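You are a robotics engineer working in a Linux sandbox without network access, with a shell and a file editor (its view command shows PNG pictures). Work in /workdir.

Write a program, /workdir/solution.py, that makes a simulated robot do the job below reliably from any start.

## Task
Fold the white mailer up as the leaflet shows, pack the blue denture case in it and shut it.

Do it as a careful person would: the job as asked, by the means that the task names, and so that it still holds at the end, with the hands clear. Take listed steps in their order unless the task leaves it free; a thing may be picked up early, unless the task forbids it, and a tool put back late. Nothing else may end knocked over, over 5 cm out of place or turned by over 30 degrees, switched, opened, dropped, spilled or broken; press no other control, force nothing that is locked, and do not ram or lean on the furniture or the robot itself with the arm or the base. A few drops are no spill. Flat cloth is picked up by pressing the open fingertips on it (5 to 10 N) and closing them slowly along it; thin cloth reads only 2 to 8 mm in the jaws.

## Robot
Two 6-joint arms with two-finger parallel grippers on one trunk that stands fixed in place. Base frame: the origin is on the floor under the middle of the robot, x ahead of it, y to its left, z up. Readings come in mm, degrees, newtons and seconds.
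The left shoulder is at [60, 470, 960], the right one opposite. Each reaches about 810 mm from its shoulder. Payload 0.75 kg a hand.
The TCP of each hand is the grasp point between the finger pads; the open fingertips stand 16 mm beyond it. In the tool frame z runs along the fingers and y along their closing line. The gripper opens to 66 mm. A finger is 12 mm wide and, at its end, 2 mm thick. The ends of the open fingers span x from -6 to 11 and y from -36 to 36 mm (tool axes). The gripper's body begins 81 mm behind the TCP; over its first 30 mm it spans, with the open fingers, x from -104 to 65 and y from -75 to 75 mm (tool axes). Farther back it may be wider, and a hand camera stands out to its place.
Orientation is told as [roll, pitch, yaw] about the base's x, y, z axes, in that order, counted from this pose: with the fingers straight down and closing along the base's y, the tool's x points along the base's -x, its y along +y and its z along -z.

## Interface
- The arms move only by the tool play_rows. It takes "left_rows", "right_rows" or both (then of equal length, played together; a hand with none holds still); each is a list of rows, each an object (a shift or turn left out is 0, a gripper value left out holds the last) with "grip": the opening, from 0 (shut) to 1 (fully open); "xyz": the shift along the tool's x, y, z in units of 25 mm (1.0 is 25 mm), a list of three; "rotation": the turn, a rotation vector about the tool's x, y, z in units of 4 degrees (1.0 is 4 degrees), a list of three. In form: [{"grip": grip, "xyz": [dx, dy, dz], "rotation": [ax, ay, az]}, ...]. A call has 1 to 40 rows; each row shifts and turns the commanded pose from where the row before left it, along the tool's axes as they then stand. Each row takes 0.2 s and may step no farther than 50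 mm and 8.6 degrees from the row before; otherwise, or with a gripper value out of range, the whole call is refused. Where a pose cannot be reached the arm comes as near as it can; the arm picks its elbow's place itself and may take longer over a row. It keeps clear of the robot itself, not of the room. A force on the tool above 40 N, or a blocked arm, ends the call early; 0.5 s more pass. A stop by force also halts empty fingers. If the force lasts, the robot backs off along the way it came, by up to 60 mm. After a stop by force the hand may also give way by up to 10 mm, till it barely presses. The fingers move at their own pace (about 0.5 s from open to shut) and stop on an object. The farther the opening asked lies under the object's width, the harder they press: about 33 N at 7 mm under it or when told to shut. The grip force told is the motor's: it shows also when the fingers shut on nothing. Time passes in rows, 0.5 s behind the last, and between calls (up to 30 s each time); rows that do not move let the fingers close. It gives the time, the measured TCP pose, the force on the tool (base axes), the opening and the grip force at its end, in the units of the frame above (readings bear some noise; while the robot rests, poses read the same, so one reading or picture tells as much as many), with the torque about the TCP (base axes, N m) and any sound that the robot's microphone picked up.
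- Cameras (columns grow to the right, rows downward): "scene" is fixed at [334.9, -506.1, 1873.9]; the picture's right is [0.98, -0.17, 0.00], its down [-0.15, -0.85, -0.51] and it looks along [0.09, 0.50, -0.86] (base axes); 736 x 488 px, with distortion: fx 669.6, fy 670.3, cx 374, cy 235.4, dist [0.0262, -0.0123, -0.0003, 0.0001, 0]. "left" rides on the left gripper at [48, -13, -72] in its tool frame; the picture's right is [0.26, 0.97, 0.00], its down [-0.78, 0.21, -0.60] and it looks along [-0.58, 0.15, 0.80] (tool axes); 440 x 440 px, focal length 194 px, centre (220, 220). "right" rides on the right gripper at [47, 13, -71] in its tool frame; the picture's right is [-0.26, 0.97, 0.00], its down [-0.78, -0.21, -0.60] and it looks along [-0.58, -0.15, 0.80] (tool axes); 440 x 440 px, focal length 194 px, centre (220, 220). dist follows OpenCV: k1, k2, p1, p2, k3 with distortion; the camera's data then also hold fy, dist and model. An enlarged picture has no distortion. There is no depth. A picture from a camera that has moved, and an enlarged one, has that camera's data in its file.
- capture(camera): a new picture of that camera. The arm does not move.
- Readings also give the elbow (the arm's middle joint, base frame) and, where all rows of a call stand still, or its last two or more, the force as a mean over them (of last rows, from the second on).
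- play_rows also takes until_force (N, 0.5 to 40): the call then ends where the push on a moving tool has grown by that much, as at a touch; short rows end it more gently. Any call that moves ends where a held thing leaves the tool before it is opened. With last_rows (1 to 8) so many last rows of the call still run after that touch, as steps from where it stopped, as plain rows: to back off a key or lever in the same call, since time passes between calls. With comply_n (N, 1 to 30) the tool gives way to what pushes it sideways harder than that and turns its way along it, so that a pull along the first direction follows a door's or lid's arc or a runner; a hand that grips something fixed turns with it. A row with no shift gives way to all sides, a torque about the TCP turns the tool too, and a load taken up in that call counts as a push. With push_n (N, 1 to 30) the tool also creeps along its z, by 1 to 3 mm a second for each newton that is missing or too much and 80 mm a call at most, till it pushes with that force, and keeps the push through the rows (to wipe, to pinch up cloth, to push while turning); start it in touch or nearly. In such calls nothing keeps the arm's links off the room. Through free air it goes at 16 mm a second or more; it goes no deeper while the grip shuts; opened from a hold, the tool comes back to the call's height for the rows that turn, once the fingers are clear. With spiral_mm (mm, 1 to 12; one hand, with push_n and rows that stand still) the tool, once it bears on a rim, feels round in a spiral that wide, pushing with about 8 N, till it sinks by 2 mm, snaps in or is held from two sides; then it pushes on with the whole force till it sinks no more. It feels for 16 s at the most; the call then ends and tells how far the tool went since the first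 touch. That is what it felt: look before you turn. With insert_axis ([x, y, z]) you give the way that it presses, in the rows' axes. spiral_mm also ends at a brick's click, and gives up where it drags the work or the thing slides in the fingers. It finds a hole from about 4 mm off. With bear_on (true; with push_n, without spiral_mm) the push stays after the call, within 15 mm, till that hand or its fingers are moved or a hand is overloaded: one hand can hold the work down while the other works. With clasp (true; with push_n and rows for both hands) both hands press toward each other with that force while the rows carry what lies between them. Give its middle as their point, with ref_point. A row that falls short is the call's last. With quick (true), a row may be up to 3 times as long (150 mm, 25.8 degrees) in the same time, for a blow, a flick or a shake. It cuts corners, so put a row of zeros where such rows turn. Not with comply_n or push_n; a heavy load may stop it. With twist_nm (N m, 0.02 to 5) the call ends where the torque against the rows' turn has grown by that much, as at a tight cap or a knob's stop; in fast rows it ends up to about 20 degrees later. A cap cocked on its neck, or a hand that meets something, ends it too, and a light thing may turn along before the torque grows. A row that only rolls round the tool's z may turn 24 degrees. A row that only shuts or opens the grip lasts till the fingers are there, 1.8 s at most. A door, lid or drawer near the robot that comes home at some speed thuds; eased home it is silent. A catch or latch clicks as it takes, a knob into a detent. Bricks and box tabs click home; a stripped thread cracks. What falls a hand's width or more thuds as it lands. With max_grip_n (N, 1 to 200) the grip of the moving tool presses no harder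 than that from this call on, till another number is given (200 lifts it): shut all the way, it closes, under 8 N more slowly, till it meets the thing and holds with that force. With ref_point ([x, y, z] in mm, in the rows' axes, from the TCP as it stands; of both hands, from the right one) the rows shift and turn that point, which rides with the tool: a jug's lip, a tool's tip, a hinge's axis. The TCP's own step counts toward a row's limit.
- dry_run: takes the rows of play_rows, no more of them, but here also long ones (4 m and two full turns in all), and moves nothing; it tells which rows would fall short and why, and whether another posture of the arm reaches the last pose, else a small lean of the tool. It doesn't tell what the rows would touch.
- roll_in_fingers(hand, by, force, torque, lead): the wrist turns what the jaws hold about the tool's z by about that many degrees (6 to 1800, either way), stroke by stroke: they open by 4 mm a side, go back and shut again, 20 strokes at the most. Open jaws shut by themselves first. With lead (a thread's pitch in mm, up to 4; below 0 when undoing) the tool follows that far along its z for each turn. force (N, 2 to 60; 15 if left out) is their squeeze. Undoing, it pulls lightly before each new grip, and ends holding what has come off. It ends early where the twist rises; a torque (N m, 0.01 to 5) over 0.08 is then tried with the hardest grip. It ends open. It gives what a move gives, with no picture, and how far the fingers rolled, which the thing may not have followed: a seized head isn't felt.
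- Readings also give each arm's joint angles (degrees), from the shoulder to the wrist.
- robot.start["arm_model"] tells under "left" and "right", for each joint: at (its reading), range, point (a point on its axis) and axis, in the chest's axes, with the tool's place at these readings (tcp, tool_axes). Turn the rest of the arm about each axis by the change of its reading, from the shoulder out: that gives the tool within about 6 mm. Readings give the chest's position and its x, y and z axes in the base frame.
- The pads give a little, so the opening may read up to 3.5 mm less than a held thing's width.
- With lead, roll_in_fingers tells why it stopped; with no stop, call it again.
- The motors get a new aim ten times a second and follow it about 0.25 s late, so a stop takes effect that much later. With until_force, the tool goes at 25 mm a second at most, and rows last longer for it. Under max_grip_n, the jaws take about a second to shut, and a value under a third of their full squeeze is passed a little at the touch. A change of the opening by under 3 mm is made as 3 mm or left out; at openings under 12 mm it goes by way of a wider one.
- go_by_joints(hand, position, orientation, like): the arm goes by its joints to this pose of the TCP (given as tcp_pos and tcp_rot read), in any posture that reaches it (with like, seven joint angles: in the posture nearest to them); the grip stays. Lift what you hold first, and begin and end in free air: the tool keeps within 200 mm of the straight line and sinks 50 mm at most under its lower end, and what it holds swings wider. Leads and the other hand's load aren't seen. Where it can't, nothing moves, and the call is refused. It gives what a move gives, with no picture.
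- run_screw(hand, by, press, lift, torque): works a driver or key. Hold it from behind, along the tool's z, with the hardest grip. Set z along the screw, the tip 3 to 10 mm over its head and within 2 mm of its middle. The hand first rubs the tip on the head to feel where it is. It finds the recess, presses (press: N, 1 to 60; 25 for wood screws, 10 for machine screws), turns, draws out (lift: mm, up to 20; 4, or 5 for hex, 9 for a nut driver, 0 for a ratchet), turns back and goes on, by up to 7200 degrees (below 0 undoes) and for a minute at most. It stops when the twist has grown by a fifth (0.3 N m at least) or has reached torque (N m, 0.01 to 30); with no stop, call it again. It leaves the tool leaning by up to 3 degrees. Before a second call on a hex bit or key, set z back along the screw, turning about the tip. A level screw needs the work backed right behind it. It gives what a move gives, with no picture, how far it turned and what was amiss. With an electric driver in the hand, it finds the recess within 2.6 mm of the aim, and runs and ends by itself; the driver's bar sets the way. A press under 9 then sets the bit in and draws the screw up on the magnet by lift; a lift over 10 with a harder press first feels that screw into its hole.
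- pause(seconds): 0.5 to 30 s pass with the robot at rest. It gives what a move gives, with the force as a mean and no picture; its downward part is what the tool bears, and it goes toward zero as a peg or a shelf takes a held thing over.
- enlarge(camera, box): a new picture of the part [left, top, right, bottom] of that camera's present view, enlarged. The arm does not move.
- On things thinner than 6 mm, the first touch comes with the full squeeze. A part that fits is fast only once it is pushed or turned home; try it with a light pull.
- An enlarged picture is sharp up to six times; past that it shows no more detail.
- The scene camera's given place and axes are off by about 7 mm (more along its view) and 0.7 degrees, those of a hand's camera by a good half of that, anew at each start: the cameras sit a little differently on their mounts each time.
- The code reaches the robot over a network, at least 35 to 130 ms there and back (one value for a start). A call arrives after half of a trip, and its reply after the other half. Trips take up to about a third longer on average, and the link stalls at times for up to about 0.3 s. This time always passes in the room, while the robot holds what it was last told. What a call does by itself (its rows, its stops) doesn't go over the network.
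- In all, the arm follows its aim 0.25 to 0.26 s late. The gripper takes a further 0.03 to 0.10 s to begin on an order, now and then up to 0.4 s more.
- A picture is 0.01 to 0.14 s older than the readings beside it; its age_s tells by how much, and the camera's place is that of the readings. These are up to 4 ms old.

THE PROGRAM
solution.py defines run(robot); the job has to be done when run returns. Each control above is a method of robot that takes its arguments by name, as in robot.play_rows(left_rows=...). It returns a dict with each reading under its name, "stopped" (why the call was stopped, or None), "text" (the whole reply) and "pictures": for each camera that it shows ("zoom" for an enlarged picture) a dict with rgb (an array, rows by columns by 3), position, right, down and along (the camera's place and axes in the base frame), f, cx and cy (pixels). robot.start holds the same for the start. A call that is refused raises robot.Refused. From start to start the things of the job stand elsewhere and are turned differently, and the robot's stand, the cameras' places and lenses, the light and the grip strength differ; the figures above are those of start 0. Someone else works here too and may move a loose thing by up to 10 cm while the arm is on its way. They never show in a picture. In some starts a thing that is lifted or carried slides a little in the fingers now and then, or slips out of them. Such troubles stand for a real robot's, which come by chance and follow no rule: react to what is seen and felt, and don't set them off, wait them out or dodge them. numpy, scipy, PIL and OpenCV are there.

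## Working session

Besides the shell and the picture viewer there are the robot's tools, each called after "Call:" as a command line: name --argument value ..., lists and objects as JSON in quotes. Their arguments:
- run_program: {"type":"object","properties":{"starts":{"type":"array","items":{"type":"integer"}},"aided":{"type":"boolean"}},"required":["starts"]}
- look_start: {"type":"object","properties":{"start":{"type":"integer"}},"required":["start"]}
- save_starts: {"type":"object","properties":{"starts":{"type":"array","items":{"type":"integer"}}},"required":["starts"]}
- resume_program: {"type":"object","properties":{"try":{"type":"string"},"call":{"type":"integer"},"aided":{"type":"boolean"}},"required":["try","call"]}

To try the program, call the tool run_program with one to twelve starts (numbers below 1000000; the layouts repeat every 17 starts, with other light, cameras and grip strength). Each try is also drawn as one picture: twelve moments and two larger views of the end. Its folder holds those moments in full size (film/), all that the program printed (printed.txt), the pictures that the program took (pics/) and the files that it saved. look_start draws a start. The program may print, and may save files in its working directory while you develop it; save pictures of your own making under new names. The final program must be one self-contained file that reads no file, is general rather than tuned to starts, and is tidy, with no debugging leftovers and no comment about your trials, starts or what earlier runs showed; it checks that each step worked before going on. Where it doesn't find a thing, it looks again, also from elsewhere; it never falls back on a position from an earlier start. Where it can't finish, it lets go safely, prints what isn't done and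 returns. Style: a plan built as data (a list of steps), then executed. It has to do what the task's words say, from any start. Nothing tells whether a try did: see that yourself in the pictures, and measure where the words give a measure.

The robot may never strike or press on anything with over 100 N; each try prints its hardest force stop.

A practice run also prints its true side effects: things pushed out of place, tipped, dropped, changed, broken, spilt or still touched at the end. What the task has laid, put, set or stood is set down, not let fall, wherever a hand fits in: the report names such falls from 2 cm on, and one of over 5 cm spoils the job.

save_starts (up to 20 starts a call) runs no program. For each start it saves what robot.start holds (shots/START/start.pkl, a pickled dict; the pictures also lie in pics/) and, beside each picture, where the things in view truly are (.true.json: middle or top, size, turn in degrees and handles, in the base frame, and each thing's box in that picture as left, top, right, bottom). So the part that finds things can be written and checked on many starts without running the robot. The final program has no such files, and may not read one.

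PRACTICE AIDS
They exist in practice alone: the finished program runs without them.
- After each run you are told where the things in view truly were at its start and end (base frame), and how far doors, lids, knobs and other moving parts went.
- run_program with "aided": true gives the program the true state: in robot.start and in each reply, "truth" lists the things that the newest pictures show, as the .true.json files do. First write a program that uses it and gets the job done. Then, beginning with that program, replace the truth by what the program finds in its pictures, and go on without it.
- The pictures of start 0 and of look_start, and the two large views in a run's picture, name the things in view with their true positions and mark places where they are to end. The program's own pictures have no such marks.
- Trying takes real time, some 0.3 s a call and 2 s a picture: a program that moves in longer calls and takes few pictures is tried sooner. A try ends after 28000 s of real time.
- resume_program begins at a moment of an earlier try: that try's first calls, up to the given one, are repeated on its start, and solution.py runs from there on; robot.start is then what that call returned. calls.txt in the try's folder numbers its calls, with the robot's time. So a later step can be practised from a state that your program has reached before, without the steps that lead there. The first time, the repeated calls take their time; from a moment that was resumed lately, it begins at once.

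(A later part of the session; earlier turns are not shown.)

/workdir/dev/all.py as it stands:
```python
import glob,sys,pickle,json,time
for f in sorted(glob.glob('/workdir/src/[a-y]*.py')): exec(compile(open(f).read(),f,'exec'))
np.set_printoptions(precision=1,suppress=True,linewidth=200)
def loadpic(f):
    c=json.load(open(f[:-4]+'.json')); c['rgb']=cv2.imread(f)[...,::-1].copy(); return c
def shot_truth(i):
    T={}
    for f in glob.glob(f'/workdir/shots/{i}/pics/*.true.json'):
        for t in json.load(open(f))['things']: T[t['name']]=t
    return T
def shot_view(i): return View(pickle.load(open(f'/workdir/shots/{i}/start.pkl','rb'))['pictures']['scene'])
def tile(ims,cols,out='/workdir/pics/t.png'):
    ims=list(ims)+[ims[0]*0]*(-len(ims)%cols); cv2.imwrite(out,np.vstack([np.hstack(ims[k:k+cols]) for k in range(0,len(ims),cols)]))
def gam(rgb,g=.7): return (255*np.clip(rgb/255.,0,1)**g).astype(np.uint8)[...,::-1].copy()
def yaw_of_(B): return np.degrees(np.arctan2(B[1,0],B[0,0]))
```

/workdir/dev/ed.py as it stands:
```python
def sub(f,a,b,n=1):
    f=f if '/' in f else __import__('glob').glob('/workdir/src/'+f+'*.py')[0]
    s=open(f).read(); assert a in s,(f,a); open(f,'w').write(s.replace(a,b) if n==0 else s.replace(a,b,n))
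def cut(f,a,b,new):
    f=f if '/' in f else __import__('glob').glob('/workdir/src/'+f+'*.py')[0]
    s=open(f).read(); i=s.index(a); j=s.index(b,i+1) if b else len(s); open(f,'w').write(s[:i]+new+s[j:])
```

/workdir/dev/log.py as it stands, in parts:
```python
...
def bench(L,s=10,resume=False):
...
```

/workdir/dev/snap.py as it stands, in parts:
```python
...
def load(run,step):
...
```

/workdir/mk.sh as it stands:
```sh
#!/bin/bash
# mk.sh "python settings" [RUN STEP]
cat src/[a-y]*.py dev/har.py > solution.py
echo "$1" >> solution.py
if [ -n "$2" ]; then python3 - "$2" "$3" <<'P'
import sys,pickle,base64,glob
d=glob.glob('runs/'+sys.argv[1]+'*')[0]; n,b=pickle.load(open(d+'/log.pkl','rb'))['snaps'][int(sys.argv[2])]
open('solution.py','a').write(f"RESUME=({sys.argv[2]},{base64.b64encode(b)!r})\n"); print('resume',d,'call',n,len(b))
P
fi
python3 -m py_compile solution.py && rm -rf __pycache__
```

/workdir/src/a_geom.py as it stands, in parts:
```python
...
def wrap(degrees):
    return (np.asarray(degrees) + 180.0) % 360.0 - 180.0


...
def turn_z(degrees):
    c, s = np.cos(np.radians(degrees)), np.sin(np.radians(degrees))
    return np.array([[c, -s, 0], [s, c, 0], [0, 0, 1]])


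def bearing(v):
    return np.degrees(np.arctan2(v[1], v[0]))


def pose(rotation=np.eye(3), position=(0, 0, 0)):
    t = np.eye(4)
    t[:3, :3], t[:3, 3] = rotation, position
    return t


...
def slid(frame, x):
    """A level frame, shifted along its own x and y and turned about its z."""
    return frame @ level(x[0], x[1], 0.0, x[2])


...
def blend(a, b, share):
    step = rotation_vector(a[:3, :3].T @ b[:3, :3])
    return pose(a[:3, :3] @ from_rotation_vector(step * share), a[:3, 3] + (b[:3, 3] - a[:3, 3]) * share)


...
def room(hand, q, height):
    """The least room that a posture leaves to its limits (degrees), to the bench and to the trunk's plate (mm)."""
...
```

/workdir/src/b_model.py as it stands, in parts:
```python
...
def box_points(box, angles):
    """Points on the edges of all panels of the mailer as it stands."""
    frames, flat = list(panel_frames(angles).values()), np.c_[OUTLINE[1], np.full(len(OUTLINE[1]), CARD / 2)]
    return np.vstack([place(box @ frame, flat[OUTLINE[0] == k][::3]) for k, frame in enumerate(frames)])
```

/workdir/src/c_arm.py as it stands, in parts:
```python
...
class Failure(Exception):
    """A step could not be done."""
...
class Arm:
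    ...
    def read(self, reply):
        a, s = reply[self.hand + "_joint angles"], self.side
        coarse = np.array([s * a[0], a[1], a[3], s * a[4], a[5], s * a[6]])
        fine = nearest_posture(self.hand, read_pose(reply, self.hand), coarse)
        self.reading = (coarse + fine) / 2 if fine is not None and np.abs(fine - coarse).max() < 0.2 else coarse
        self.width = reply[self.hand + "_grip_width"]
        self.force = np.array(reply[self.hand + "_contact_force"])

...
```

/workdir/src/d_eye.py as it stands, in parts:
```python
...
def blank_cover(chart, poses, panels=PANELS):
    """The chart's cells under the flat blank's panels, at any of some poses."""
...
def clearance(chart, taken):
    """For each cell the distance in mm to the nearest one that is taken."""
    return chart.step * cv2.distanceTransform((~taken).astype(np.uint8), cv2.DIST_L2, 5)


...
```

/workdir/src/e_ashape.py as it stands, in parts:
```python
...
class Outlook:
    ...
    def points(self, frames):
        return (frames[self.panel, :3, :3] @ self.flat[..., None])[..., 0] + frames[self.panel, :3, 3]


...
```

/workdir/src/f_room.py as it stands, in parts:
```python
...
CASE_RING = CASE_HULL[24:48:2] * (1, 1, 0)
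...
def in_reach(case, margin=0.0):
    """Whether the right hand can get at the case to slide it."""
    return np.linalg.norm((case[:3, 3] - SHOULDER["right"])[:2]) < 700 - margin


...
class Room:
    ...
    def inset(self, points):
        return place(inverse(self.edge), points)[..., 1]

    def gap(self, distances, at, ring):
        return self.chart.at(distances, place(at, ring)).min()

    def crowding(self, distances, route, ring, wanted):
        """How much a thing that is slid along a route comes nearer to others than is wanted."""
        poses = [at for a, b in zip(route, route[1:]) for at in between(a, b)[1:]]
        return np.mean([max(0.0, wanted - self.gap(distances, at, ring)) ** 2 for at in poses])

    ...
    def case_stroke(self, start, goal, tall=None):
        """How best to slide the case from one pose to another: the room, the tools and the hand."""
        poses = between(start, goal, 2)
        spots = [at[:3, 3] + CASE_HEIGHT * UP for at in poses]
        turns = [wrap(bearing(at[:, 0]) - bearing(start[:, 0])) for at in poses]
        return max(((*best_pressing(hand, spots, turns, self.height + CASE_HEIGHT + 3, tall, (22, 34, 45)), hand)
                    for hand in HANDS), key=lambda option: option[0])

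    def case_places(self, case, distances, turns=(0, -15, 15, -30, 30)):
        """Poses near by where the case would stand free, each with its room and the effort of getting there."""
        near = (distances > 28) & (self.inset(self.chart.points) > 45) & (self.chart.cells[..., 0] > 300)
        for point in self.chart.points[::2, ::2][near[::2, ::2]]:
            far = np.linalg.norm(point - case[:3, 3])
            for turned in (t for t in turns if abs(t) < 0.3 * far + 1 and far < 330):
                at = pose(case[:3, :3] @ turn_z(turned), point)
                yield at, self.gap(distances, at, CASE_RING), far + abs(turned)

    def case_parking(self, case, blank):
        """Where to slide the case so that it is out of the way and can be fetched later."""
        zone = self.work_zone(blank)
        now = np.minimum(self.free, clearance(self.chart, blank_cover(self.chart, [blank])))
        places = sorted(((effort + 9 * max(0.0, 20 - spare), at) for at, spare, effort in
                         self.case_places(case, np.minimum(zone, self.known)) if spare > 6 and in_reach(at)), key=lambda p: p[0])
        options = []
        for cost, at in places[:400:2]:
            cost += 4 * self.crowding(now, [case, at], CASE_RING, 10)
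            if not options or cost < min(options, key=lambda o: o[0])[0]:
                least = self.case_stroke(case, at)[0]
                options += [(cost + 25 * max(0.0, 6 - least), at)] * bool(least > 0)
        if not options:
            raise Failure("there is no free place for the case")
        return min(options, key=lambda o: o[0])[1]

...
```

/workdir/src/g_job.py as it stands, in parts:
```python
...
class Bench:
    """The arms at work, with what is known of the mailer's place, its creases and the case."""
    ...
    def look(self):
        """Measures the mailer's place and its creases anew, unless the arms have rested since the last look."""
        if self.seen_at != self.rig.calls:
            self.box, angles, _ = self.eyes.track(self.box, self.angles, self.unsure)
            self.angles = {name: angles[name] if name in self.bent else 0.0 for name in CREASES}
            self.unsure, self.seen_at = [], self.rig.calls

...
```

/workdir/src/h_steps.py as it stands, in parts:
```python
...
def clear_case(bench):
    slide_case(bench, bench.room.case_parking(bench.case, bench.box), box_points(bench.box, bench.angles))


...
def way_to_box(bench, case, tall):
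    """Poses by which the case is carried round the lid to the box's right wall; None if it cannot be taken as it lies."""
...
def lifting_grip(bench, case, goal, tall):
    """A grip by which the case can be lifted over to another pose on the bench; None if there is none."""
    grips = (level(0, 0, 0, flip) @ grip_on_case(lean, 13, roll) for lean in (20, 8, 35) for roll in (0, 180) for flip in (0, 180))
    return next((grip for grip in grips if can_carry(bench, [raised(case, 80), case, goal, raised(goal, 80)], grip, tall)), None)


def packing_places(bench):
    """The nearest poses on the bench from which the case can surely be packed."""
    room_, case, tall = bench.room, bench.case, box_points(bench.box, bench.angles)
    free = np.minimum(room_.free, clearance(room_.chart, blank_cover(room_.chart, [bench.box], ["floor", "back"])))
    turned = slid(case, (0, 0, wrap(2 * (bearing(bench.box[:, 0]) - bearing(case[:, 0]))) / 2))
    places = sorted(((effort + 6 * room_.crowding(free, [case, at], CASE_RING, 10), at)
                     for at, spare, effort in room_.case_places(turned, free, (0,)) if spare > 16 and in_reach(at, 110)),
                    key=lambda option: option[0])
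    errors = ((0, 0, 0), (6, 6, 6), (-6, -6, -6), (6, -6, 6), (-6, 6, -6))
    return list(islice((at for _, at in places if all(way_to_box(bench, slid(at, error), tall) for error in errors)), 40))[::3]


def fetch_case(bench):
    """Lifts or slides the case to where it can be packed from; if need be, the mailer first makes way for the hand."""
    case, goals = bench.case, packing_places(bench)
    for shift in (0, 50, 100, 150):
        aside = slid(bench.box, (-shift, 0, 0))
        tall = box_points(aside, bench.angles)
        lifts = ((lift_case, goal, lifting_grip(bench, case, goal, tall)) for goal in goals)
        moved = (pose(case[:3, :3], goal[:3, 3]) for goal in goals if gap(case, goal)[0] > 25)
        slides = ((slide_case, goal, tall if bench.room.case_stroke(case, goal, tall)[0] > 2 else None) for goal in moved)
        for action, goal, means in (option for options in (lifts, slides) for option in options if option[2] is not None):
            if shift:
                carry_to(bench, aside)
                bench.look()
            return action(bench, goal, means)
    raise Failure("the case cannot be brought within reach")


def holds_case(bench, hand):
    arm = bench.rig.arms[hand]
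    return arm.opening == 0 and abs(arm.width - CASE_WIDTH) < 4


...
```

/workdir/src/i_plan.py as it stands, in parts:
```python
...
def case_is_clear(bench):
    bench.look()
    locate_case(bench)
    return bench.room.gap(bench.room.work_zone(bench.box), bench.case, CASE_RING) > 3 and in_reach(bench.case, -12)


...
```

```bash
cd /workdir && cat > /tmp/e.py <<'E'
exec(open('dev/ed.py').read())
cut('h_','def packing_places(bench):','def holds_case(bench, hand):','''def packing_places(bench):
    """The nearest poses on the bench from which the case can surely be packed."""
    room_, case, tall = bench.room, bench.case, box_points(bench.box, bench.angles)
    free = np.minimum(room_.free, clearance(room_.chart, blank_cover(room_.chart, [bench.box], ["floor", "back"])))
    turns = [wrap(2 * (bearing(bench.box[:, 0]) - bearing(case[:, 0]) + off)) / 2 for off in (8, -4, -16)]
    places = sorted(((gap(case, at) @ np.array([1.0, 0.5]) + 4 * max(0.0, 20 - spare) + 3 * max(0.0, 48 - room_.inset(at[:3, 3]))
                      + 6 * room_.crowding(free, [case, at], CASE_RING, 10), at)
                     for at, spare in room_.case_places(case, free, turns) if spare > 8 and in_reach(at, 50)),
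                    key=lambda option: option[0])
    errors = ((0, 0, 0), (5, 5, 5), (-5, -5, -5), (5, -5, 5), (-5, 5, -5))
    return list(islice((at for _, at in places if all(way_to_box(bench, slid(at, error), tall) for error in errors)), 40))[::3]


def fetch_case(bench):
    """Lifts or slides the case toward where it can be packed from; if need be, the mailer first makes way for the hand."""
    case, places = bench.case, packing_places(bench)
    for shift in (0, 50, 100, 150):
        aside = slid(bench.box, (-shift, 0, 0))
        tall = box_points(aside, bench.angles)
        for share in (1.0, 0.5, 0.0):
            goals = [pose(blend(case, at, share)[:3, :3], at[:3, 3]) for at in places]
            goals = [goal for goal in goals if share == 1 or gap(case, goal)[0] > 45 or gap(case, goal)[1] > 15]
            lifts = ((lift_case, goal, lifting_grip(bench, case, goal, tall)) for goal in goals)
            slides = ((slide_case, goal, tall if bench.room.case_stroke(case, goal, tall)[0] > 2 else None) for goal in goals)
            for action, goal, means in (option for options in (lifts, slides) for option in options if option[2] is not None):
                if shift:
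                    carry_to(bench, aside)
                    bench.look()
                return action(bench, goal, means)
    raise Failure("the case cannot be brought within reach")


''')
cut('f_','    def case_places(self','    def case_parking(self','''    def case_places(self, case, distances, turns):
        """Poses near by where the case would stand free, each with its room."""
        near = (distances > 28) & (self.inset(self.chart.points) > 34) & (self.chart.cells[..., 0] > 300)
        near &= np.linalg.norm(self.chart.points - case[:3, 3], axis=2) < 330
        places = (pose(case[:3, :3] @ turn_z(turned), point) for point in self.chart.points[::2, ::2][near[::2, ::2]]
                  for turned in turns)
        return ((at, self.gap(distances, at, CASE_RING)) for at in places)

''')
sub('f_','''        places = sorted(((effort + 9 * max(0.0, 20 - spare), at) for at, spare, effort in
                         self.case_places(case, np.minimum(zone, self.known)) if spare > 6 and in_reach(at)), key=lambda p: p[0])''',
'''        places = sorted(((sum(gap(case, at)) + 9 * max(0.0, 20 - spare) + 6 * max(0.0, 48 - self.inset(at[:3, 3])), at)
                         for at, spare in self.case_places(case, np.minimum(zone, self.known), (0, -15, 15, -30, 30))
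                         if spare > 6 and in_reach(at)), key=lambda p: p[0])''')
E
python3 /tmp/e.py && cat > dev/t45.py <<'E'
exec(open('/workdir/dev/snap.py').read())
def stub_carry(b,goal): b.trail.append(f'aside{gap(goal,b.room.work)[0]:.0f}'); b.box=goal
def stub_lift(b,goal,grip): b.trail.append(f'lift{gap(b.case,goal)[0]:.0f}/{gap(b.case,goal)[1]:.0f}'); b.case=slid(goal,np.random.normal(0,2,3))
def stub_slide(b,goal,tall): b.trail.append(f'slide{gap(b.case,goal)[0]:.0f}/{gap(b.case,goal)[1]:.0f}'); b.case=slid(blend(b.case,goal,.9),np.random.normal(0,3,3))
carry_to,lift_case,slide_case=stub_carry,stub_lift,stub_slide
Bench.look=lambda s:None
locate_case=lambda b:None
FOLDED=load('060_start8',15).angles
for run in sys.argv[1:]:
    b=load(run,3); case0,blank=b.case,b.box; flat=b.angles; print(run,'case',case0[:2,3],round(bearing(case0[:,0])),'edge',round(b.room.edge[:2,3].sum()))
    for dy in (0,60,120):
        b.case=slid(case0,(0,0,dy)); b.trail=[]; t0=time.process_time(); b.box=blank; b.angles=flat
        try:
            for k in range(5):
                if case_is_clear(b): b.trail.append(f'CLEAR{b.case[:2,3].round()}'); break
                clear_case(b)
            b.angles=FOLDED; box0=slid(b.room.work,(np.random.normal(-5,4),np.random.normal(5,4),3))
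            for k in range(8):
                b.box=box0
                if way_to_box(b,b.case,box_points(b.box,b.angles)) is not None: b.trail.append('PACK'); break
                fetch_case(b)
        except Failure as e: b.trail.append('FAIL '+str(e))
        print('   ',dy,*b.trail,b.case[:2,3],round(bearing(b.case[:,0])),round(time.process_time()-t0,1),flush=True)
E
export OMP_NUM_THREADS=1; (timeout 550 python3 dev/t45.py 060_start8 060_start14 060_start3 060_start12 061_start0 061_start5 > /tmp/a.txt 2>&1 &  timeout 550 python3 dev/t45.py 061_start2 061_start4 061_start6 061_start7 061_start9 > /tmp/b.txt 2>&1; wait); cat /tmp/a.txt /tmp/b.txt
```

```text
060_start8 case [494.  -30.8] 38 edge 342
    0 slide79/15 CLEAR[563. -13.] slide190/0 slide16/59 PACK [ 598.1 -197.5] 84 3.8
    60 slide86/0 CLEAR[575. -21.] slide118/11 PACK [477.6 -69. ] 91 2.2
    120 slide87/0 CLEAR[571. -19.] slide99/23 lift12/20 PACK [500.3 -86.9] 110 4.3
060_start14 case [553.8 -20.9] 33 edge 339
    0 slide35/0 CLEAR[581. -12.] aside50 slide122/64 slide7/10 PACK [ 525.8 -117.7] 98 5.2
    60 slide44/0 CLEAR[596. -27.] slide100/20 PACK [540.8 -99.9] 114 2.5
    120 slide32/15 CLEAR[582. -41.] slide93/55 PACK [513. -93.] 118 2.6
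060_start3 case [ 603.1 -107.4] 55 edge 345
    0 CLEAR[ 603. -107.] slide8/32 lift5/5 PACK [ 594.3 -105.5] 88 3.0
    60 CLEAR[ 603. -107.] PACK [ 603.1 -107.4] 115 0.0
    120 CLEAR[ 603. -107.] slide8/64 lift3/8 PACK [ 590.7 -105.6] 106 3.0
060_start12 case [521.5 108.3] -85 edge 263
    0 slide109/15 CLEAR[558.  18.] aside50 slide157/0 lift23/1 PACK [ 459.2 -106.1] -67 4.6
    60 slide109/15 CLEAR[556.  13.] aside57 slide146/15 PACK [469.2 -89.4] -52 3.1
    120 slide114/0 CLEAR[554.  11.] aside57 slide155/57 PACK [465.2 -99. ] 80 2.6
061_start0 case [ 633.1 -124.2] -31 edge 266
    0 CLEAR[ 633. -124.] lift21/50 PACK [ 610.6 -129.5] -81 1.6
    60 CLEAR[ 633. -124.] slide21/58 PACK [ 610.3 -128.7] 79 1.7
    120 CLEAR[ 633. -124.] lift21/2 PACK [ 616.1 -129.3] 86 1.6
061_start5 case [587.1  42.2] -68 edge 345
    0 slide66/15 CLEAR[587. -24.] slide114/13 lift11/11 PACK [ 540.2 -118. ] -81 4.4
    60 slide58/0 CLEAR[586.  -8.] aside57 slide107/59 PACK [525.1 -80.8] -62 3.2
    120 slide58/15 CLEAR[588.  -9.] slide124/33 slide9/47 PACK [517.5 -95.9] 102 4.5
061_start2 case [559.6   9.6] -60 edge 260
    0 CLEAR[560.  10.] aside50 slide146/9 PACK [475.  -94.4] -69 2.6
    60 slide18/30 CLEAR[560.  -4.] aside49 lift136/41 PACK [ 468.  -107.1] -71 3.0
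    120 slide11/15 CLEAR[560.   6.] aside52 slide172/40 PACK [ 465.7 -113.3] 80 2.7
061_start4 case [525.  -22.7] 87 edge 334
    0 slide65/0 CLEAR[583. -38.] slide77/32 lift5/4 PACK [532.  -93.7] 114 4.3
    60 slide68/0 CLEAR[584. -42.] lift107/36 PACK [ 530.2 -136.4] 112 2.5
    120 slide49/0 CLEAR[565. -14.] aside55 slide113/67 lift11/1 PACK [ 528.2 -114.6] -80 5.6
061_start6 case [551.    6.4] -40 edge 337
    0 slide59/0 CLEAR[594. -26.] slide108/41 PACK [ 543.2 -104.8] -75 2.6
    60 slide59/0 CLEAR[592. -31.] slide110/66 lift9/11 PACK [ 538.9 -128.1] 89 4.0
    120 slide65/0 CLEAR[590. -36.] slide90/31 PACK [ 546.4 -107. ] 109 2.4
061_start7 case [648.1 -94.9] 74 edge 269
    0 CLEAR[648. -95.] slide49/13 PACK [ 615.2 -129.4] 87 1.8
    60 CLEAR[648. -95.] lift49/23 PACK [ 614.  -129.8] 114 1.8
    120 CLEAR[648. -95.] slide63/73 PACK [ 592.9 -104.6] -101 1.8
061_start9 case [654.9 -97.6] -71 edge 266
    0 CLEAR[655. -98.] lift56/2 PACK [ 603.4 -119. ] -67 1.6
    60 CLEAR[655. -98.] slide56/58 PACK [ 609.6 -119.2] -64 1.8
    120 CLEAR[655. -98.] slide53/38 PACK [ 615.5 -121.7] 85 1.7
```

```bash
cd /workdir && cat > /tmp/e.py <<'E'
exec(open('dev/ed.py').read())
cut('h_','    places = sorted(((gap(case, at) @','    errors = ((0, 0, 0), (5','''    options = [(at, spare, room_.crowding(free, [case, at], CASE_RING, 10))
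               for at, spare in room_.case_places(case, free, turns) if spare > 8 and in_reach(at, 50)]
    places = sorted(((np.dot(gap(case, at), (1.0, 0.5)) + 4 * max(0.0, 20 - spare) + 3 * max(0.0, 48 - room_.inset(at[:3, 3]))
                      + 6 * crowding, at) for at, spare, crowding in options if crowding < 35), key=lambda option: option[0])
''')
E
python3 /tmp/e.py && export OMP_NUM_THREADS=1; (timeout 550 python3 dev/t45.py 060_start8 060_start14 060_start3 060_start12 061_start5 > /tmp/a.txt 2>&1 &  timeout 550 python3 dev/t45.py 061_start2 061_start4 061_start6  > /tmp/b.txt 2>&1; wait); cat /tmp/a.txt /tmp/b.txt; ./mk.sh "USE_TRUTH=False"
```

```text
060_start8 case [494.  -30.8] 38 edge 342
    0 slide79/15 slide14/0 slide6/15 CLEAR[568. -13.] aside50 slide113/76 lift6/21 PACK [501.1 -88.4] 113 2.9
    60 slide86/0 CLEAR[575. -22.] aside53 slide115/10 lift20/6 PACK [500.5 -86.6] 112 2.6
    120 slide87/0 CLEAR[575. -16.] slide98/23 lift14/26 PACK [501.9 -81.9] 110 3.6
060_start14 case [553.8 -20.9] 33 edge 339
    0 slide35/0 CLEAR[585. -10.] slide125/28 lift3/41 PACK [ 530.7 -111.9] 99 4.0
    60 slide44/0 CLEAR[593. -32.] slide100/21 lift15/3 PACK [ 532.1 -108. ] 110 4.1
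    120 slide32/15 CLEAR[580. -45.] slide81/58 PACK [527.7 -97.6] 116 2.2
060_start3 case [ 603.1 -107.4] 55 edge 345
    0 CLEAR[ 603. -107.] slide8/32 PACK [ 594.5 -109.6] 86 1.5
    60 CLEAR[ 603. -107.] PACK [ 603.1 -107.4] 115 0.0
    120 CLEAR[ 603. -107.] slide8/64 lift4/10 PACK [ 595.4 -103.8] 114 2.9
060_start12 case [521.5 108.3] -85 edge 263
    0 slide109/15 CLEAR[560.  18.] aside53 slide169/3 PACK [458.2 -96.9] -81 2.5
    60 slide109/15 CLEAR[559.  17.] aside53 slide162/12 PACK [ 468.6 -101.7] -54 2.8
    120 slide114/0 CLEAR[554.   9.] aside58 slide136/57 slide20/1 PACK [471.4 -92.4] 82 4.1
061_start5 case [587.1  42.2] -68 edge 345
    0 slide66/15 CLEAR[586. -11.] aside48 slide111/15 PACK [ 540.8 -102.3] -68 2.5
    60 slide58/0 CLEAR[590. -12.] aside53 slide106/60 PACK [527.3 -79.6] -67 3.2
    120 slide58/15 CLEAR[588. -11.] slide119/28 lift2/28 PACK [ 537.  -112.9] 100 3.9
061_start2 case [559.6   9.6] -60 edge 260
    0 CLEAR[560.  10.] aside51 slide146/9 PACK [478.2 -93.4] -72 2.4
    60 slide18/30 CLEAR[560.  -2.] aside56 lift131/44 PACK [465.3 -92.9] -69 2.8
    120 slide11/15 CLEAR[562.   0.] aside56 slide157/72 PACK [ 459.7 -100.3] 104 2.4
061_start4 case [525.  -22.7] 87 edge 334
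    0 slide65/0 CLEAR[577. -39.] slide75/25 slide11/2 PACK [ 538.7 -104.5] 110 4.2
    60 slide68/0 CLEAR[582. -44.] lift74/44 PACK [ 540.7 -100.9] 112 2.3
    120 slide49/0 CLEAR[568. -11.] aside54 slide130/63 lift5/20 PACK [ 530. -129.] -83 5.0
061_start6 case [551.    6.4] -40 edge 337
    0 slide59/0 CLEAR[595. -24.] slide110/13 lift9/15 PACK [ 541.7 -121.2] -70 4.6
    60 slide59/0 CLEAR[593. -29.] slide98/41 slide15/43 lift5/10 PACK [ 537.9 -115.3] 99 6.0
    120 slide65/0 CLEAR[591. -38.] slide84/34 PACK [ 542.3 -101.8] 104 2.3
```

Call:
run_program --starts '[18,19,22,23,24,29,27,28,30,33]' --aided true

```text
start 18: the program ran to its end; ended at 1321 s after 784 calls; force stops 0; side effects: none; picture: runs/062_start18/film.png
truly, at the start (base frame, mm): white mailer middle [362.0, 41.0, 741.0], turned -64.0 degrees; blue denture case middle [624.0, -137.0, 754.0], turned 70.0 degrees; white mailer inside top [365.0, 42.0, 743.0], turned -64.0 degrees; white mailer left back ear middle [387.0, 162.0, 741.0], turned to 0.0 degrees (shut 90.0, open 0.0); white mailer left wall top middle [302.0, 162.0, 741.0], turned to -0.0 degrees (shut 90.0, open 0.0); white mailer left outer wall middle [315.0, 135.0, 741.0], turned to -0.0 degrees (shut 90.0, open 0.0); white mailer left inner wall middle [289.0, 188.0, 741.0], turned to -0.0 degrees (shut 90.0, open 0.0); white mailer left lid wing middle [463.0, 186.0, 741.0], turned to 0.0 degrees (shut 90.0, open 0.0); white mailer back wall middle [432.0, 75.0, 741.0], turned to -0.0 degrees (shut 90.0, open 0.0); white mailer lid middle [500.0, 109.0, 741.0], turned to -0.0 degrees (shut 90.0, open 0.0); white mailer left front ear middle [250.0, 94.0, 741.0], turned to -0.0 degrees (shut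 90.0, open 0.0); white mailer front wall middle [292.0, 6.0, 741.0], turned to 0.0 degrees (shut 90.0, open 0.0); white mailer tuck flap middle [565.0, 141.0, 741.0], turned to -0.0 degrees (shut 90.0, open 0.0); white mailer right back ear middle [473.0, -13.0, 741.0], turned to 0.0 degrees (shut 90.0, open 0.0); white mailer right lid wing middle [539.0, 32.0, 741.0], turned to 0.0 degrees (shut 90.0, open 0.0); white mailer right outer wall middle [408.0, -54.0, 741.0], turned to -0.0 degrees (shut 90.0, open 0.0)
truly, at the end (base frame, mm): white mailer middle [386.0, 60.0, 741.0], turned -79.0 degrees; blue denture case middle [387.0, 54.0, 757.0], turned -173.0 degrees; white mailer inside top [390.0, 61.0, 743.0], turned -79.0 degrees; white mailer left wall top middle [372.0, 134.0, 794.0], turned to 92.7 degrees (shut 90.0, open 0.0); white mailer left outer wall middle [371.0, 137.0, 768.0], turned to 89.5 degrees (shut 90.0, open 0.0); white mailer left lid wing middle [374.0, 125.0, 773.0], turned to 90.7 degrees (shut 90.0, open 0.0); white mailer left front ear middle [343.0, 128.0, 767.0], turned to 89.4 degrees (shut 90.0, open 0.0); white mailer left inner wall middle [372.0, 130.0, 768.0], turned to 86.5 degrees (shut 90.0, open 0.0); white mailer lid middle [387.0, 60.0, 792.0], turned to 91.2 degrees (shut 90.0, open 0.0); white mailer tuck flap middle [338.0, 50.0, 767.0], turned to 88.3 degrees (shut 90.0, open 0.0); white mailer front wall middle [335.0, 50.0, 768.0], turned to 89.2 degrees (shut 90.0, open 0.0); white mailer back wall middle [436.0, 70.0, 768.0], turned to 91.2 degrees (shut 90.0, open 0.0)
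truly, parts that move: white mailer left back ear turns from 90 (shut) to 0 (open) degrees: 0 at the start, -6.7 to 149.6 on the way, 89.4 at the end; white mailer left wall top turns from 90 (shut) to 0 (open) degrees: -0 at the start, -0 to 95.1 on the way, 92.7 at the end; white mailer left outer wall turns from 90 (shut) to 0 (open) degrees: -0 at the start, -0 to 90.7 on the way, 89.5 at the end; white mailer left inner wall turns from 90 (shut) to 0 (open) degrees: -0 at the start, -0 to 111.4 on the way, 86.5 at the end; white mailer left lid wing turns from 90 (shut) to 0 (open) degrees: 0 at the start, 0 to 152.7 on the way, 90.7 at the end; white mailer back wall turns from 90 (shut) to 0 (open) degrees: -0 at the start, -0 to 139.4 on the way, 91.2 at the end; white mailer lid turns from 90 (shut) to 0 (open) degrees: -0 at the start, -22 to 91.5 on the way, 91.2 at the end; white mailer left front ear turns from 90 (shut) to 0 (open) degrees: -0 at the start, -0 to 154.8 on the way, 89.4 at the end
                                                                                                                                                                                                                                                                                                                                                                                                                                                                                                                                                                                                                                                                                                                                                                                                                                                                                                                                                                                                                                                                                                                                                                                                                                                                                                                                                                                                                             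                                                                                                                                                                                                                                                                                                                                                                                                                                                                                                                                                                                                                                                                                                                                                                                                                                                                                                                                                                            
0@0 1@2 2@58 3@61() 4@62(4,4) 5@100 6@134 7@160 8@193 9@215 10@228 11@278 12@330 13@386 14@437 15@476(15,15) 16@514(16,9,16,16) 17@608(9,16,17) 18@705 19@747 | calls 784 t 1321 cpu 81 |

start 19: the program ran to its end; ended at 1321 s after 827 calls; force stops 0; side effects: none; picture: runs/062_start19/film.png
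truly, at the start (base frame, mm): white mailer middle [401.0, 189.0, 741.0], turned -73.0 degrees; blue denture case middle [567.0, 7.0, 754.0], turned 118.0 degrees; white mailer inside top [405.0, 191.0, 743.0], turned -73.0 degrees; white mailer right front ear middle [357.0, 74.0, 741.0], turned to -0.0 degrees (shut 90.0, open 0.0); white mailer right inner wall middle [450.0, 33.0, 741.0], turned to -0.0 degrees (shut 90.0, open 0.0); white mailer right wall top middle [442.0, 61.0, 741.0], turned to -0.0 degrees (shut 90.0, open 0.0); white mailer right outer wall middle [433.0, 89.0, 741.0], turned to -0.0 degrees (shut 90.0, open 0.0); white mailer front wall middle [327.0, 166.0, 741.0], turned to 0.0 degrees (shut 90.0, open 0.0); white mailer left front ear middle [299.0, 259.0, 741.0], turned to -0.0 degrees (shut 90.0, open 0.0); white mailer left outer wall middle [370.0, 290.0, 741.0], turned to -0.0 degrees (shut 90.0, open 0.0); white mailer right back ear middle [503.0, 120.0, 741.0], turned to 0.0 degrees (shut 90.0, open 0.0); white mailer left wall top middle [361.0, 318.0, 741.0], turned to -0.0 degrees (shut 90.0, open 0.0); white mailer left inner wall middle [352.0, 346.0, 741.0], turned to -0.0 degrees (shut 90.0, open 0.0); white mailer left back ear middle [445.0, 305.0, 741.0], turned to 0.0 degrees (shut 90.0, open 0.0); flask bottom middle [576.0, -146.0, 754.0], turned -45.0 degrees; white mailer back wall middle [476.0, 213.0, 741.0], turned to -0.0 degrees (shut 90.0, open 0.0)
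truly, at the end (base frame, mm): white mailer middle [392.0, 48.0, 741.0], turned -80.0 degrees; blue denture case middle [394.0, 46.0, 757.0], turned -179.0 degrees; white mailer left wall top middle [380.0, 122.0, 794.0], turned to 92.8 degrees (shut 90.0, open 0.0); white mailer left outer wall middle [379.0, 125.0, 768.0], turned to 89.5 degrees (shut 90.0, open 0.0); white mailer left lid wing middle [382.0, 114.0, 773.0], turned to 90.1 degrees (shut 90.0, open 0.0); white mailer left front ear middle [351.0, 117.0, 767.0], turned to 89.4 degrees (shut 90.0, open 0.0); white mailer left inner wall middle [380.0, 118.0, 768.0], turned to 86.5 degrees (shut 90.0, open 0.0); white mailer lid middle [393.0, 48.0, 792.0], turned to 91.2 degrees (shut 90.0, open 0.0); leaflet middle [677.0, 402.0, 873.0], turned -44.0 degrees; white mailer right wall top middle [404.0, -27.0, 794.0], turned to 94.1 degrees (shut 90.0, open 0.0); white mailer tuck flap middle [344.0, 40.0, 767.0], turned to 88.3 degrees (shut 90.0, open 0.0); white mailer front wall middle [341.0, 39.0, 768.0], turned to 89.3 degrees (shut 90.0, open 0.0); white mailer back wall middle [442.0, 56.0, 768.0], turned to 91.2 degrees (shut 90.0, open 0.0); white mailer right front ear middle [375.0, -31.0, 767.0], turned to 89.5 degrees (shut 90.0, open 0.0); white mailer right outer wall middle [405.0, -30.0, 768.0], turned to 89.5 degrees (shut 90.0, open 0.0); white mailer right lid wing middle [404.0, -18.0, 773.0], turned to 90.3 degrees (shut 90.0, open 0.0)
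truly, parts that move: white mailer right front ear turns from 90 (shut) to 0 (open) degrees: -0 at the start, -0.3 to 155.2 on the way, 89.5 at the end; white mailer right inner wall turns from 90 (shut) to 0 (open) degrees: -0 at the start, -0 to 109.4 on the way, 85.2 at the end; white mailer right wall top turns from 90 (shut) to 0 (open) degrees: -0 at the start, -0.2 to 98.3 on the way, 94.1 at the end; white mailer right outer wall turns from 90 (shut) to 0 (open) degrees: -0 at the start, -0 to 90.5 on the way, 89.5 at the end; white mailer front wall turns from 90 (shut) to 0 (open) degrees: 0 at the start, 0 to 134.3 on the way, 89.3 at the end; white mailer left front ear turns from 90 (shut) to 0 (open) degrees: -0 at the start, -0.3 to 156.3 on the way, 89.4 at the end; white mailer left outer wall turns from 90 (shut) to 0 (open) degrees: -0 at the start, -0 to 90.6 on the way, 89.5 at the end; white mailer right back ear turns from 90 (shut) to 0 (open) degrees: 0 at the start, -7.1 to 148.8 on the way, 89.4 at the end
                                                                                                                                                                                                                                                                                                                                                                                                                                                                                                                                                                                                                                                                                                                                                                                                                                                                                                                                                                                                                                                                                                                                                                                                                                                                                                                                                                                                     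                                                                                                                                                                                                                                                                                                                                                                                                                                                                                                                                                                                                                                                                                                                                                                                                                                                                                                                                                                                                               
0@0 1@2 2@54 3@57() 4@58(4,4) 5@97 6@131 7@157 8@189 9@212 10@224 11@276 12@327 13@383 14@433 15@470(15,9,15) 16@536(16,9,16) 17@656 18@715 19@791 | calls 827 t 1321 cpu 90 |

start 22: the program ran to its end; ended at 1368 s after 797 calls; force stops 0; side effects: none; picture: runs/062_start22/film.png
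truly, at the start (base frame, mm): white mailer middle [339.0, 190.0, 741.0], turned -62.0 degrees; blue denture case middle [586.0, 35.0, 754.0], turned 112.0 degrees; white mailer inside top [342.0, 192.0, 743.0], turned -62.0 degrees; white mailer left lid wing middle [434.0, 339.0, 741.0], turned to 0.0 degrees (shut 90.0, open 0.0); white mailer left back ear middle [360.0, 312.0, 741.0], turned to 0.0 degrees (shut 90.0, open 0.0); white mailer lid middle [475.0, 263.0, 741.0], turned to -0.0 degrees (shut 90.0, open 0.0); white mailer back wall middle [407.0, 227.0, 741.0], turned to -0.0 degrees (shut 90.0, open 0.0); white mailer left outer wall middle [289.0, 282.0, 741.0], turned to -0.0 degrees (shut 90.0, open 0.0); white mailer left wall top middle [275.0, 309.0, 741.0], turned to -0.0 degrees (shut 90.0, open 0.0); white mailer tuck flap middle [538.0, 298.0, 741.0], turned to -0.0 degrees (shut 90.0, open 0.0); white mailer left inner wall middle [261.0, 334.0, 741.0], turned to -0.0 degrees (shut 90.0, open 0.0); leaflet middle [603.0, 489.0, 873.0], turned -44.0 degrees; white mailer right lid wing middle [516.0, 188.0, 741.0], turned to 0.0 degrees (shut 90.0, open 0.0); white mailer right back ear middle [452.0, 141.0, 741.0], turned to 0.0 degrees (shut 90.0, open 0.0); white mailer left front ear middle [225.0, 239.0, 741.0], turned to -0.0 degrees (shut 90.0, open 0.0); white mailer front wall middle [270.0, 153.0, 741.0], turned to 0.0 degrees (shut 90.0, open 0.0)
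truly, at the end (base frame, mm): white mailer middle [398.0, 62.0, 741.0], turned -80.0 degrees; blue denture case middle [403.0, 53.0, 757.0], turned -169.0 degrees; white mailer inside top [402.0, 63.0, 743.0], turned -80.0 degrees; white mailer left wall top middle [384.0, 136.0, 794.0], turned to 94.2 degrees (shut 90.0, open 0.0); white mailer left outer wall middle [384.0, 139.0, 768.0], turned to 89.5 degrees (shut 90.0, open 0.0); white mailer left front ear middle [355.0, 130.0, 767.0], turned to 89.4 degrees (shut 90.0, open 0.0); white mailer left lid wing middle [387.0, 128.0, 773.0], turned to 91.1 degrees (shut 90.0, open 0.0); white mailer left inner wall middle [385.0, 132.0, 768.0], turned to 85.0 degrees (shut 90.0, open 0.0); leaflet middle [603.0, 489.0, 873.0], turned -44.0 degrees; white mailer lid middle [398.0, 62.0, 792.0], turned to 91.5 degrees (shut 90.0, open 0.0); white mailer front wall middle [347.0, 53.0, 768.0], turned to 89.3 degrees (shut 90.0, open 0.0); white mailer tuck flap middle [350.0, 53.0, 767.0], turned to 88.0 degrees (shut 90.0, open 0.0); white mailer back wall middle [448.0, 71.0, 768.0], turned to 91.1 degrees (shut 90.0, open 0.0)
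truly, parts that move: white mailer left lid wing turns from 90 (shut) to 0 (open) degrees: 0 at the start, 0 to 153.2 on the way, 91.1 at the end; white mailer left back ear turns from 90 (shut) to 0 (open) degrees: 0 at the start, -6.2 to 143.7 on the way, 89.4 at the end; white mailer lid turns from 90 (shut) to 0 (open) degrees: -0 at the start, -21.9 to 91.5 on the way, 91.5 at the end; white mailer back wall turns from 90 (shut) to 0 (open) degrees: -0 at the start, -0 to 138.8 on the way, 91.1 at the end; white mailer left outer wall turns from 90 (shut) to 0 (open) degrees: -0 at the start, -0 to 90.7 on the way, 89.5 at the end; white mailer left wall top turns from 90 (shut) to 0 (open) degrees: -0 at the start, -0 to 95 on the way, 94.2 at the end; white mailer tuck flap turns from 90 (shut) to 0 (open) degrees: -0 at the start, -0.6 to 117.8 on the way, 88 at the end; white mailer left inner wall turns from 90 (shut) to 0 (open) degrees: -0 at the start, -0 to 111.1 on the way, 85 at the end
                                                                                                                                                                                                                                                                                                                                                                                                                                                                                                                                                                                                                                                                                                                                                                                                                                                                                                                                                                                                                                                                                                                                                                                                                                                                                                                                                                                                                                    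                                                                                                                                                                                                                                                                                                                                                                                                                                                                                                                                                                                                                                                                                                                                                                                                                                                                                                                                                                                 
0@0 1@2 2@56 3@59 4@74(4,4) 5@120 6@154 7@180 8@215 9@238 10@251 11@301 12@351 13@406 14@457 15@496(15,9,15,15) 16@578 17@640(9,17) 18@716 19@760 | calls 797 t 1368 cpu 91 |

start 23: the program ran to its end; ended at 1343 s after 781 calls; force stops 0; side effects: lab box on the floor; picture: runs/062_start23/film.png
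truly, at the start (base frame, mm): white mailer middle [379.0, 151.0, 741.0], turned -38.0 degrees; blue denture case middle [551.0, 9.0, 754.0], turned 140.0 degrees; white mailer inside top [381.0, 154.0, 743.0], turned -38.0 degrees; white mailer right front ear middle [409.0, 31.0, 741.0], turned to -0.0 degrees (shut 90.0, open 0.0); white mailer front wall middle [331.0, 89.0, 741.0], turned to 0.0 degrees (shut 90.0, open 0.0); white mailer right outer wall middle [462.0, 86.0, 741.0], turned to -0.0 degrees (shut 90.0, open 0.0); white mailer right wall top middle [485.0, 68.0, 741.0], turned to -0.0 degrees (shut 90.0, open 0.0); white mailer right inner wall middle [508.0, 50.0, 741.0], turned to -0.0 degrees (shut 90.0, open 0.0); white mailer left lid wing middle [406.0, 326.0, 741.0], turned to 0.0 degrees (shut 90.0, open 0.0); white mailer tuck flap middle [518.0, 330.0, 741.0], turned to -0.0 degrees (shut 90.0, open 0.0); white mailer lid middle [473.0, 273.0, 741.0], turned to -0.0 degrees (shut 90.0, open 0.0); white mailer left back ear middle [349.0, 271.0, 741.0], turned to 0.0 degrees (shut 90.0, open 0.0); white mailer left front ear middle [255.0, 150.0, 741.0], turned to -0.0 degrees (shut 90.0, open 0.0); white mailer back wall middle [427.0, 213.0, 741.0], turned to -0.0 degrees (shut 90.0, open 0.0); white mailer right back ear middle [502.0, 152.0, 741.0], turned to 0.0 degrees (shut 90.0, open 0.0); leaflet middle [707.0, 339.0, 873.0], turned -60.0 degrees
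truly, at the end (base frame, mm): white mailer middle [362.0, 546.0, 1.0], turned -49.0 degrees; blue denture case middle [376.0, 519.0, 17.0], turned -139.0 degrees; white mailer inside top [365.0, 548.0, 3.0], turned -49.0 degrees; leaflet middle [707.0, 339.0, 873.0], turned -60.0 degrees
truly, parts that move: white mailer right front ear turns from 90 (shut) to 0 (open) degrees: -0 at the start, -9.4 to 156.1 on the way, 89.4 at the end; white mailer front wall turns from 90 (shut) to 0 (open) degrees: 0 at the start, 0 to 139.2 on the way, 89.3 at the end; white mailer right outer wall turns from 90 (shut) to 0 (open) degrees: -0 at the start, -0 to 90.6 on the way, 89.5 at the end; white mailer right wall top turns from 90 (shut) to 0 (open) degrees: -0 at the start, -0.2 to 97.5 on the way, 93.9 at the end; white mailer right inner wall turns from 90 (shut) to 0 (open) degrees: -0 at the start, -0 to 109.6 on the way, 85.3 at the end; white mailer left lid wing turns from 90 (shut) to 0 (open) degrees: 0 at the start, 0 to 157.3 on the way, 93.3 at the end; white mailer tuck flap turns from 90 (shut) to 0 (open) degrees: -0 at the start, -1.5 to 115.6 on the way, 53 at the end; white mailer lid turns from 90 (shut) to 0 (open) degrees: -0 at the start, -21.9 to 15.2 on the way, -0.6 at the end
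                                                                                                                                                                                                                                                                                                                                                                                                                                                                                                                                                                                                                                                                                                                                                                                                                                                                                                                                                                                                                                                                                                                                                                                                                                                                                                                                                                                                                                                                                                                                                                                                                                                                                                                                                                                                                                                                                                                                                                                                                                                                                                                                                                                                                                                                                                              
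0@0 1@2 2@56 3@59 4@75(4,4) 5@113 6@147 7@175 8@207 9@231 10@243 11@295 12@347 13@406 14@456 15@499(15,15) 16@539(16,9,16) 17@594 18@626(18,18,18,16) FAILED fold the right wing: could not turn the case along the box | calls 781 t 1343 cpu 101 | 744:heard: thud 745:heard: thud

start 24: the program ran to its end; ended at 1441 s after 806 calls; force stops 0; side effects: none; picture: runs/062_start24/film.png
truly, at the start (base frame, mm): white mailer middle [419.0, 47.0, 741.0], turned -56.0 degrees; blue denture case middle [651.0, -92.0, 754.0], turned -106.0 degrees; white mailer inside top [423.0, 49.0, 743.0], turned -56.0 degrees; white mailer left inner wall middle [327.0, 182.0, 741.0], turned to -0.0 degrees (shut 90.0, open 0.0); white mailer left wall top middle [343.0, 158.0, 741.0], turned to -0.0 degrees (shut 90.0, open 0.0); white mailer left outer wall middle [360.0, 133.0, 741.0], turned to -0.0 degrees (shut 90.0, open 0.0); white mailer left back ear middle [428.0, 170.0, 741.0], turned to 0.0 degrees (shut 90.0, open 0.0); white mailer left front ear middle [301.0, 84.0, 741.0], turned to -0.0 degrees (shut 90.0, open 0.0); white mailer left lid wing middle [499.0, 205.0, 741.0], turned to 0.0 degrees (shut 90.0, open 0.0); white mailer back wall middle [484.0, 91.0, 741.0], turned to -0.0 degrees (shut 90.0, open 0.0); white mailer lid middle [547.0, 133.0, 741.0], turned to -0.0 degrees (shut 90.0, open 0.0); white mailer front wall middle [355.0, 3.0, 741.0], turned to 0.0 degrees (shut 90.0, open 0.0); white mailer tuck flap middle [607.0, 174.0, 741.0], turned to -0.0 degrees (shut 90.0, open 0.0); white mailer right back ear middle [537.0, 9.0, 741.0], turned to 0.0 degrees (shut 90.0, open 0.0); white mailer right outer wall middle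 [478.0, -40.0, 741.0], turned to -0.0 degrees (shut 90.0, open 0.0); white mailer right lid wing middle [596.0, 63.0, 741.0], turned to 0.0 degrees (shut 90.0, open 0.0)
truly, at the end (base frame, mm): white mailer middle [382.0, 62.0, 741.0], turned -82.0 degrees; blue denture case middle [385.0, 61.0, 757.0], turned 3.0 degrees; white mailer inside top [386.0, 63.0, 743.0], turned -82.0 degrees; white mailer tuck flap middle [404.0, 65.0, 905.0], turned to 57.2 degrees (shut 90.0, open 0.0); white mailer left wall top middle [372.0, 137.0, 794.0], turned to 92.7 degrees (shut 90.0, open 0.0); white mailer left outer wall middle [371.0, 140.0, 768.0], turned to 89.5 degrees (shut 90.0, open 0.0); white mailer left front ear middle [343.0, 133.0, 767.0], turned to 89.4 degrees (shut 90.0, open 0.0); white mailer left inner wall middle [372.0, 133.0, 768.0], turned to 86.6 degrees (shut 90.0, open 0.0); white mailer lid middle [428.0, 68.0, 844.0], turned to 3.9 degrees (shut 90.0, open 0.0); white mailer front wall middle [331.0, 55.0, 768.0], turned to 89.6 degrees (shut 90.0, open 0.0); white mailer back wall middle [433.0, 69.0, 768.0], turned to 90.8 degrees (shut 90.0, open 0.0); white mailer right lid wing middle [431.0, -16.0, 844.0], turned to 27.5 degrees (shut 90.0, open 0.0)
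truly, parts that move: white mailer left inner wall turns from 90 (shut) to 0 (open) degrees: -0 at the start, -0 to 111.1 on the way, 86.6 at the end; white mailer left wall top turns from 90 (shut) to 0 (open) degrees: -0 at the start, -0 to 95.1 on the way, 92.7 at the end; white mailer left outer wall turns from 90 (shut) to 0 (open) degrees: -0 at the start, -0 to 90.7 on the way, 89.5 at the end; white mailer left back ear turns from 90 (shut) to 0 (open) degrees: 0 at the start, -7.5 to 150.5 on the way, 89.4 at the end; white mailer left front ear turns from 90 (shut) to 0 (open) degrees: -0 at the start, -11.1 to 159.9 on the way, 89.4 at the end; white mailer left lid wing turns from 90 (shut) to 0 (open) degrees: 0 at the start, 0 to 152.7 on the way, 90.5 at the end; white mailer back wall turns from 90 (shut) to 0 (open) degrees: -0 at the start, -0 to 139.8 on the way, 90.8 at the end; white mailer lid turns from 90 (shut) to 0 (open) degrees: -0 at the start, -22.6 to 16.2 on the way, 3.9 at the end
                                                                                                                                                                                                                                                                                                                                                                                                                                                                                                                                                                                                                                                                                                                                                                                                                                                                                                                                                                                                                                                                                                                                                                                                                                                                                                                                                                                                                         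                                                                                                                                                                                                                                                                                                                                                                                                                                                                                                                                                                                                                                                                                                                                                                                                                                                                                                                                   
0@0 1@2 2@56 3@59() 4@60(4,4) 5@99 6@134 7@160 8@195 9@218 10@232 11@281 12@335 13@390 14@444 15@484(15,15,15) 16@540(16,9,16) 17@593 18@630(16,9,18,18,18,18) FAILED fold the right wing: it did not hold | calls 806 t 1441 cpu 87 |

start 29: the program ran to its end; ended at 1189 s after 702 calls; force stops 0; side effects: none; picture: runs/062_start29/film.png
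truly, at the start (base frame, mm): white mailer middle [328.0, 250.0, 741.0], turned -57.0 degrees; blue denture case middle [528.0, 101.0, 754.0], turned 94.0 degrees; white mailer inside top [331.0, 252.0, 743.0], turned -57.0 degrees; white mailer left lid wing middle [411.0, 407.0, 741.0], turned to 0.0 degrees (shut 90.0, open 0.0); white mailer left back ear middle [339.0, 373.0, 741.0], turned to 0.0 degrees (shut 90.0, open 0.0); white mailer lid middle [457.0, 335.0, 741.0], turned to -0.0 degrees (shut 90.0, open 0.0); white mailer left wall top middle [254.0, 363.0, 741.0], turned to -0.0 degrees (shut 90.0, open 0.0); white mailer left outer wall middle [270.0, 338.0, 741.0], turned to -0.0 degrees (shut 90.0, open 0.0); white mailer left inner wall middle [238.0, 387.0, 741.0], turned to -0.0 degrees (shut 90.0, open 0.0); white mailer back wall middle [393.0, 293.0, 741.0], turned to -0.0 degrees (shut 90.0, open 0.0); white mailer tuck flap middle [518.0, 374.0, 741.0], turned to -0.0 degrees (shut 90.0, open 0.0); leaflet middle [640.0, 445.0, 873.0], turned -46.0 degrees; white mailer left front ear middle [211.0, 290.0, 741.0], turned to -0.0 degrees (shut 90.0, open 0.0); white mailer right lid wing middle [505.0, 263.0, 741.0], turned to 0.0 degrees (shut 90.0, open 0.0); white mailer right back ear middle [445.0, 211.0, 741.0], turned to 0.0 degrees (shut 90.0, open 0.0); white mailer front wall middle [263.0, 208.0, 741.0], turned to 0.0 degrees (shut 90.0, open 0.0)
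truly, at the end (base frame, mm): white mailer middle [394.0, 50.0, 741.0], turned -81.0 degrees; white mailer inside top [398.0, 51.0, 743.0], turned -81.0 degrees; white mailer left wall top middle [383.0, 125.0, 794.0], turned to 94.1 degrees (shut 90.0, open 0.0); white mailer left outer wall middle [382.0, 128.0, 768.0], turned to 89.5 degrees (shut 90.0, open 0.0); white mailer left lid wing middle [385.0, 116.0, 773.0], turned to 90.5 degrees (shut 90.0, open 0.0); white mailer left front ear middle [353.0, 120.0, 767.0], turned to 89.4 degrees (shut 90.0, open 0.0); white mailer left inner wall middle [383.0, 121.0, 768.0], turned to 85.1 degrees (shut 90.0, open 0.0); white mailer left back ear middle [411.0, 129.0, 766.0], turned to 89.4 degrees (shut 90.0, open 0.0); leaflet middle [640.0, 445.0, 873.0], turned -46.0 degrees; white mailer lid middle [395.0, 50.0, 792.0], turned to 91.4 degrees (shut 90.0, open 0.0); white mailer front wall middle [343.0, 42.0, 768.0], turned to 89.2 degrees (shut 90.0, open 0.0); white mailer tuck flap middle [346.0, 43.0, 767.0], turned to 88.1 degrees (shut 90.0, open 0.0); white mailer back wall middle [445.0, 58.0, 768.0], turned to 91.2 degrees (shut 90.0, open 0.0)
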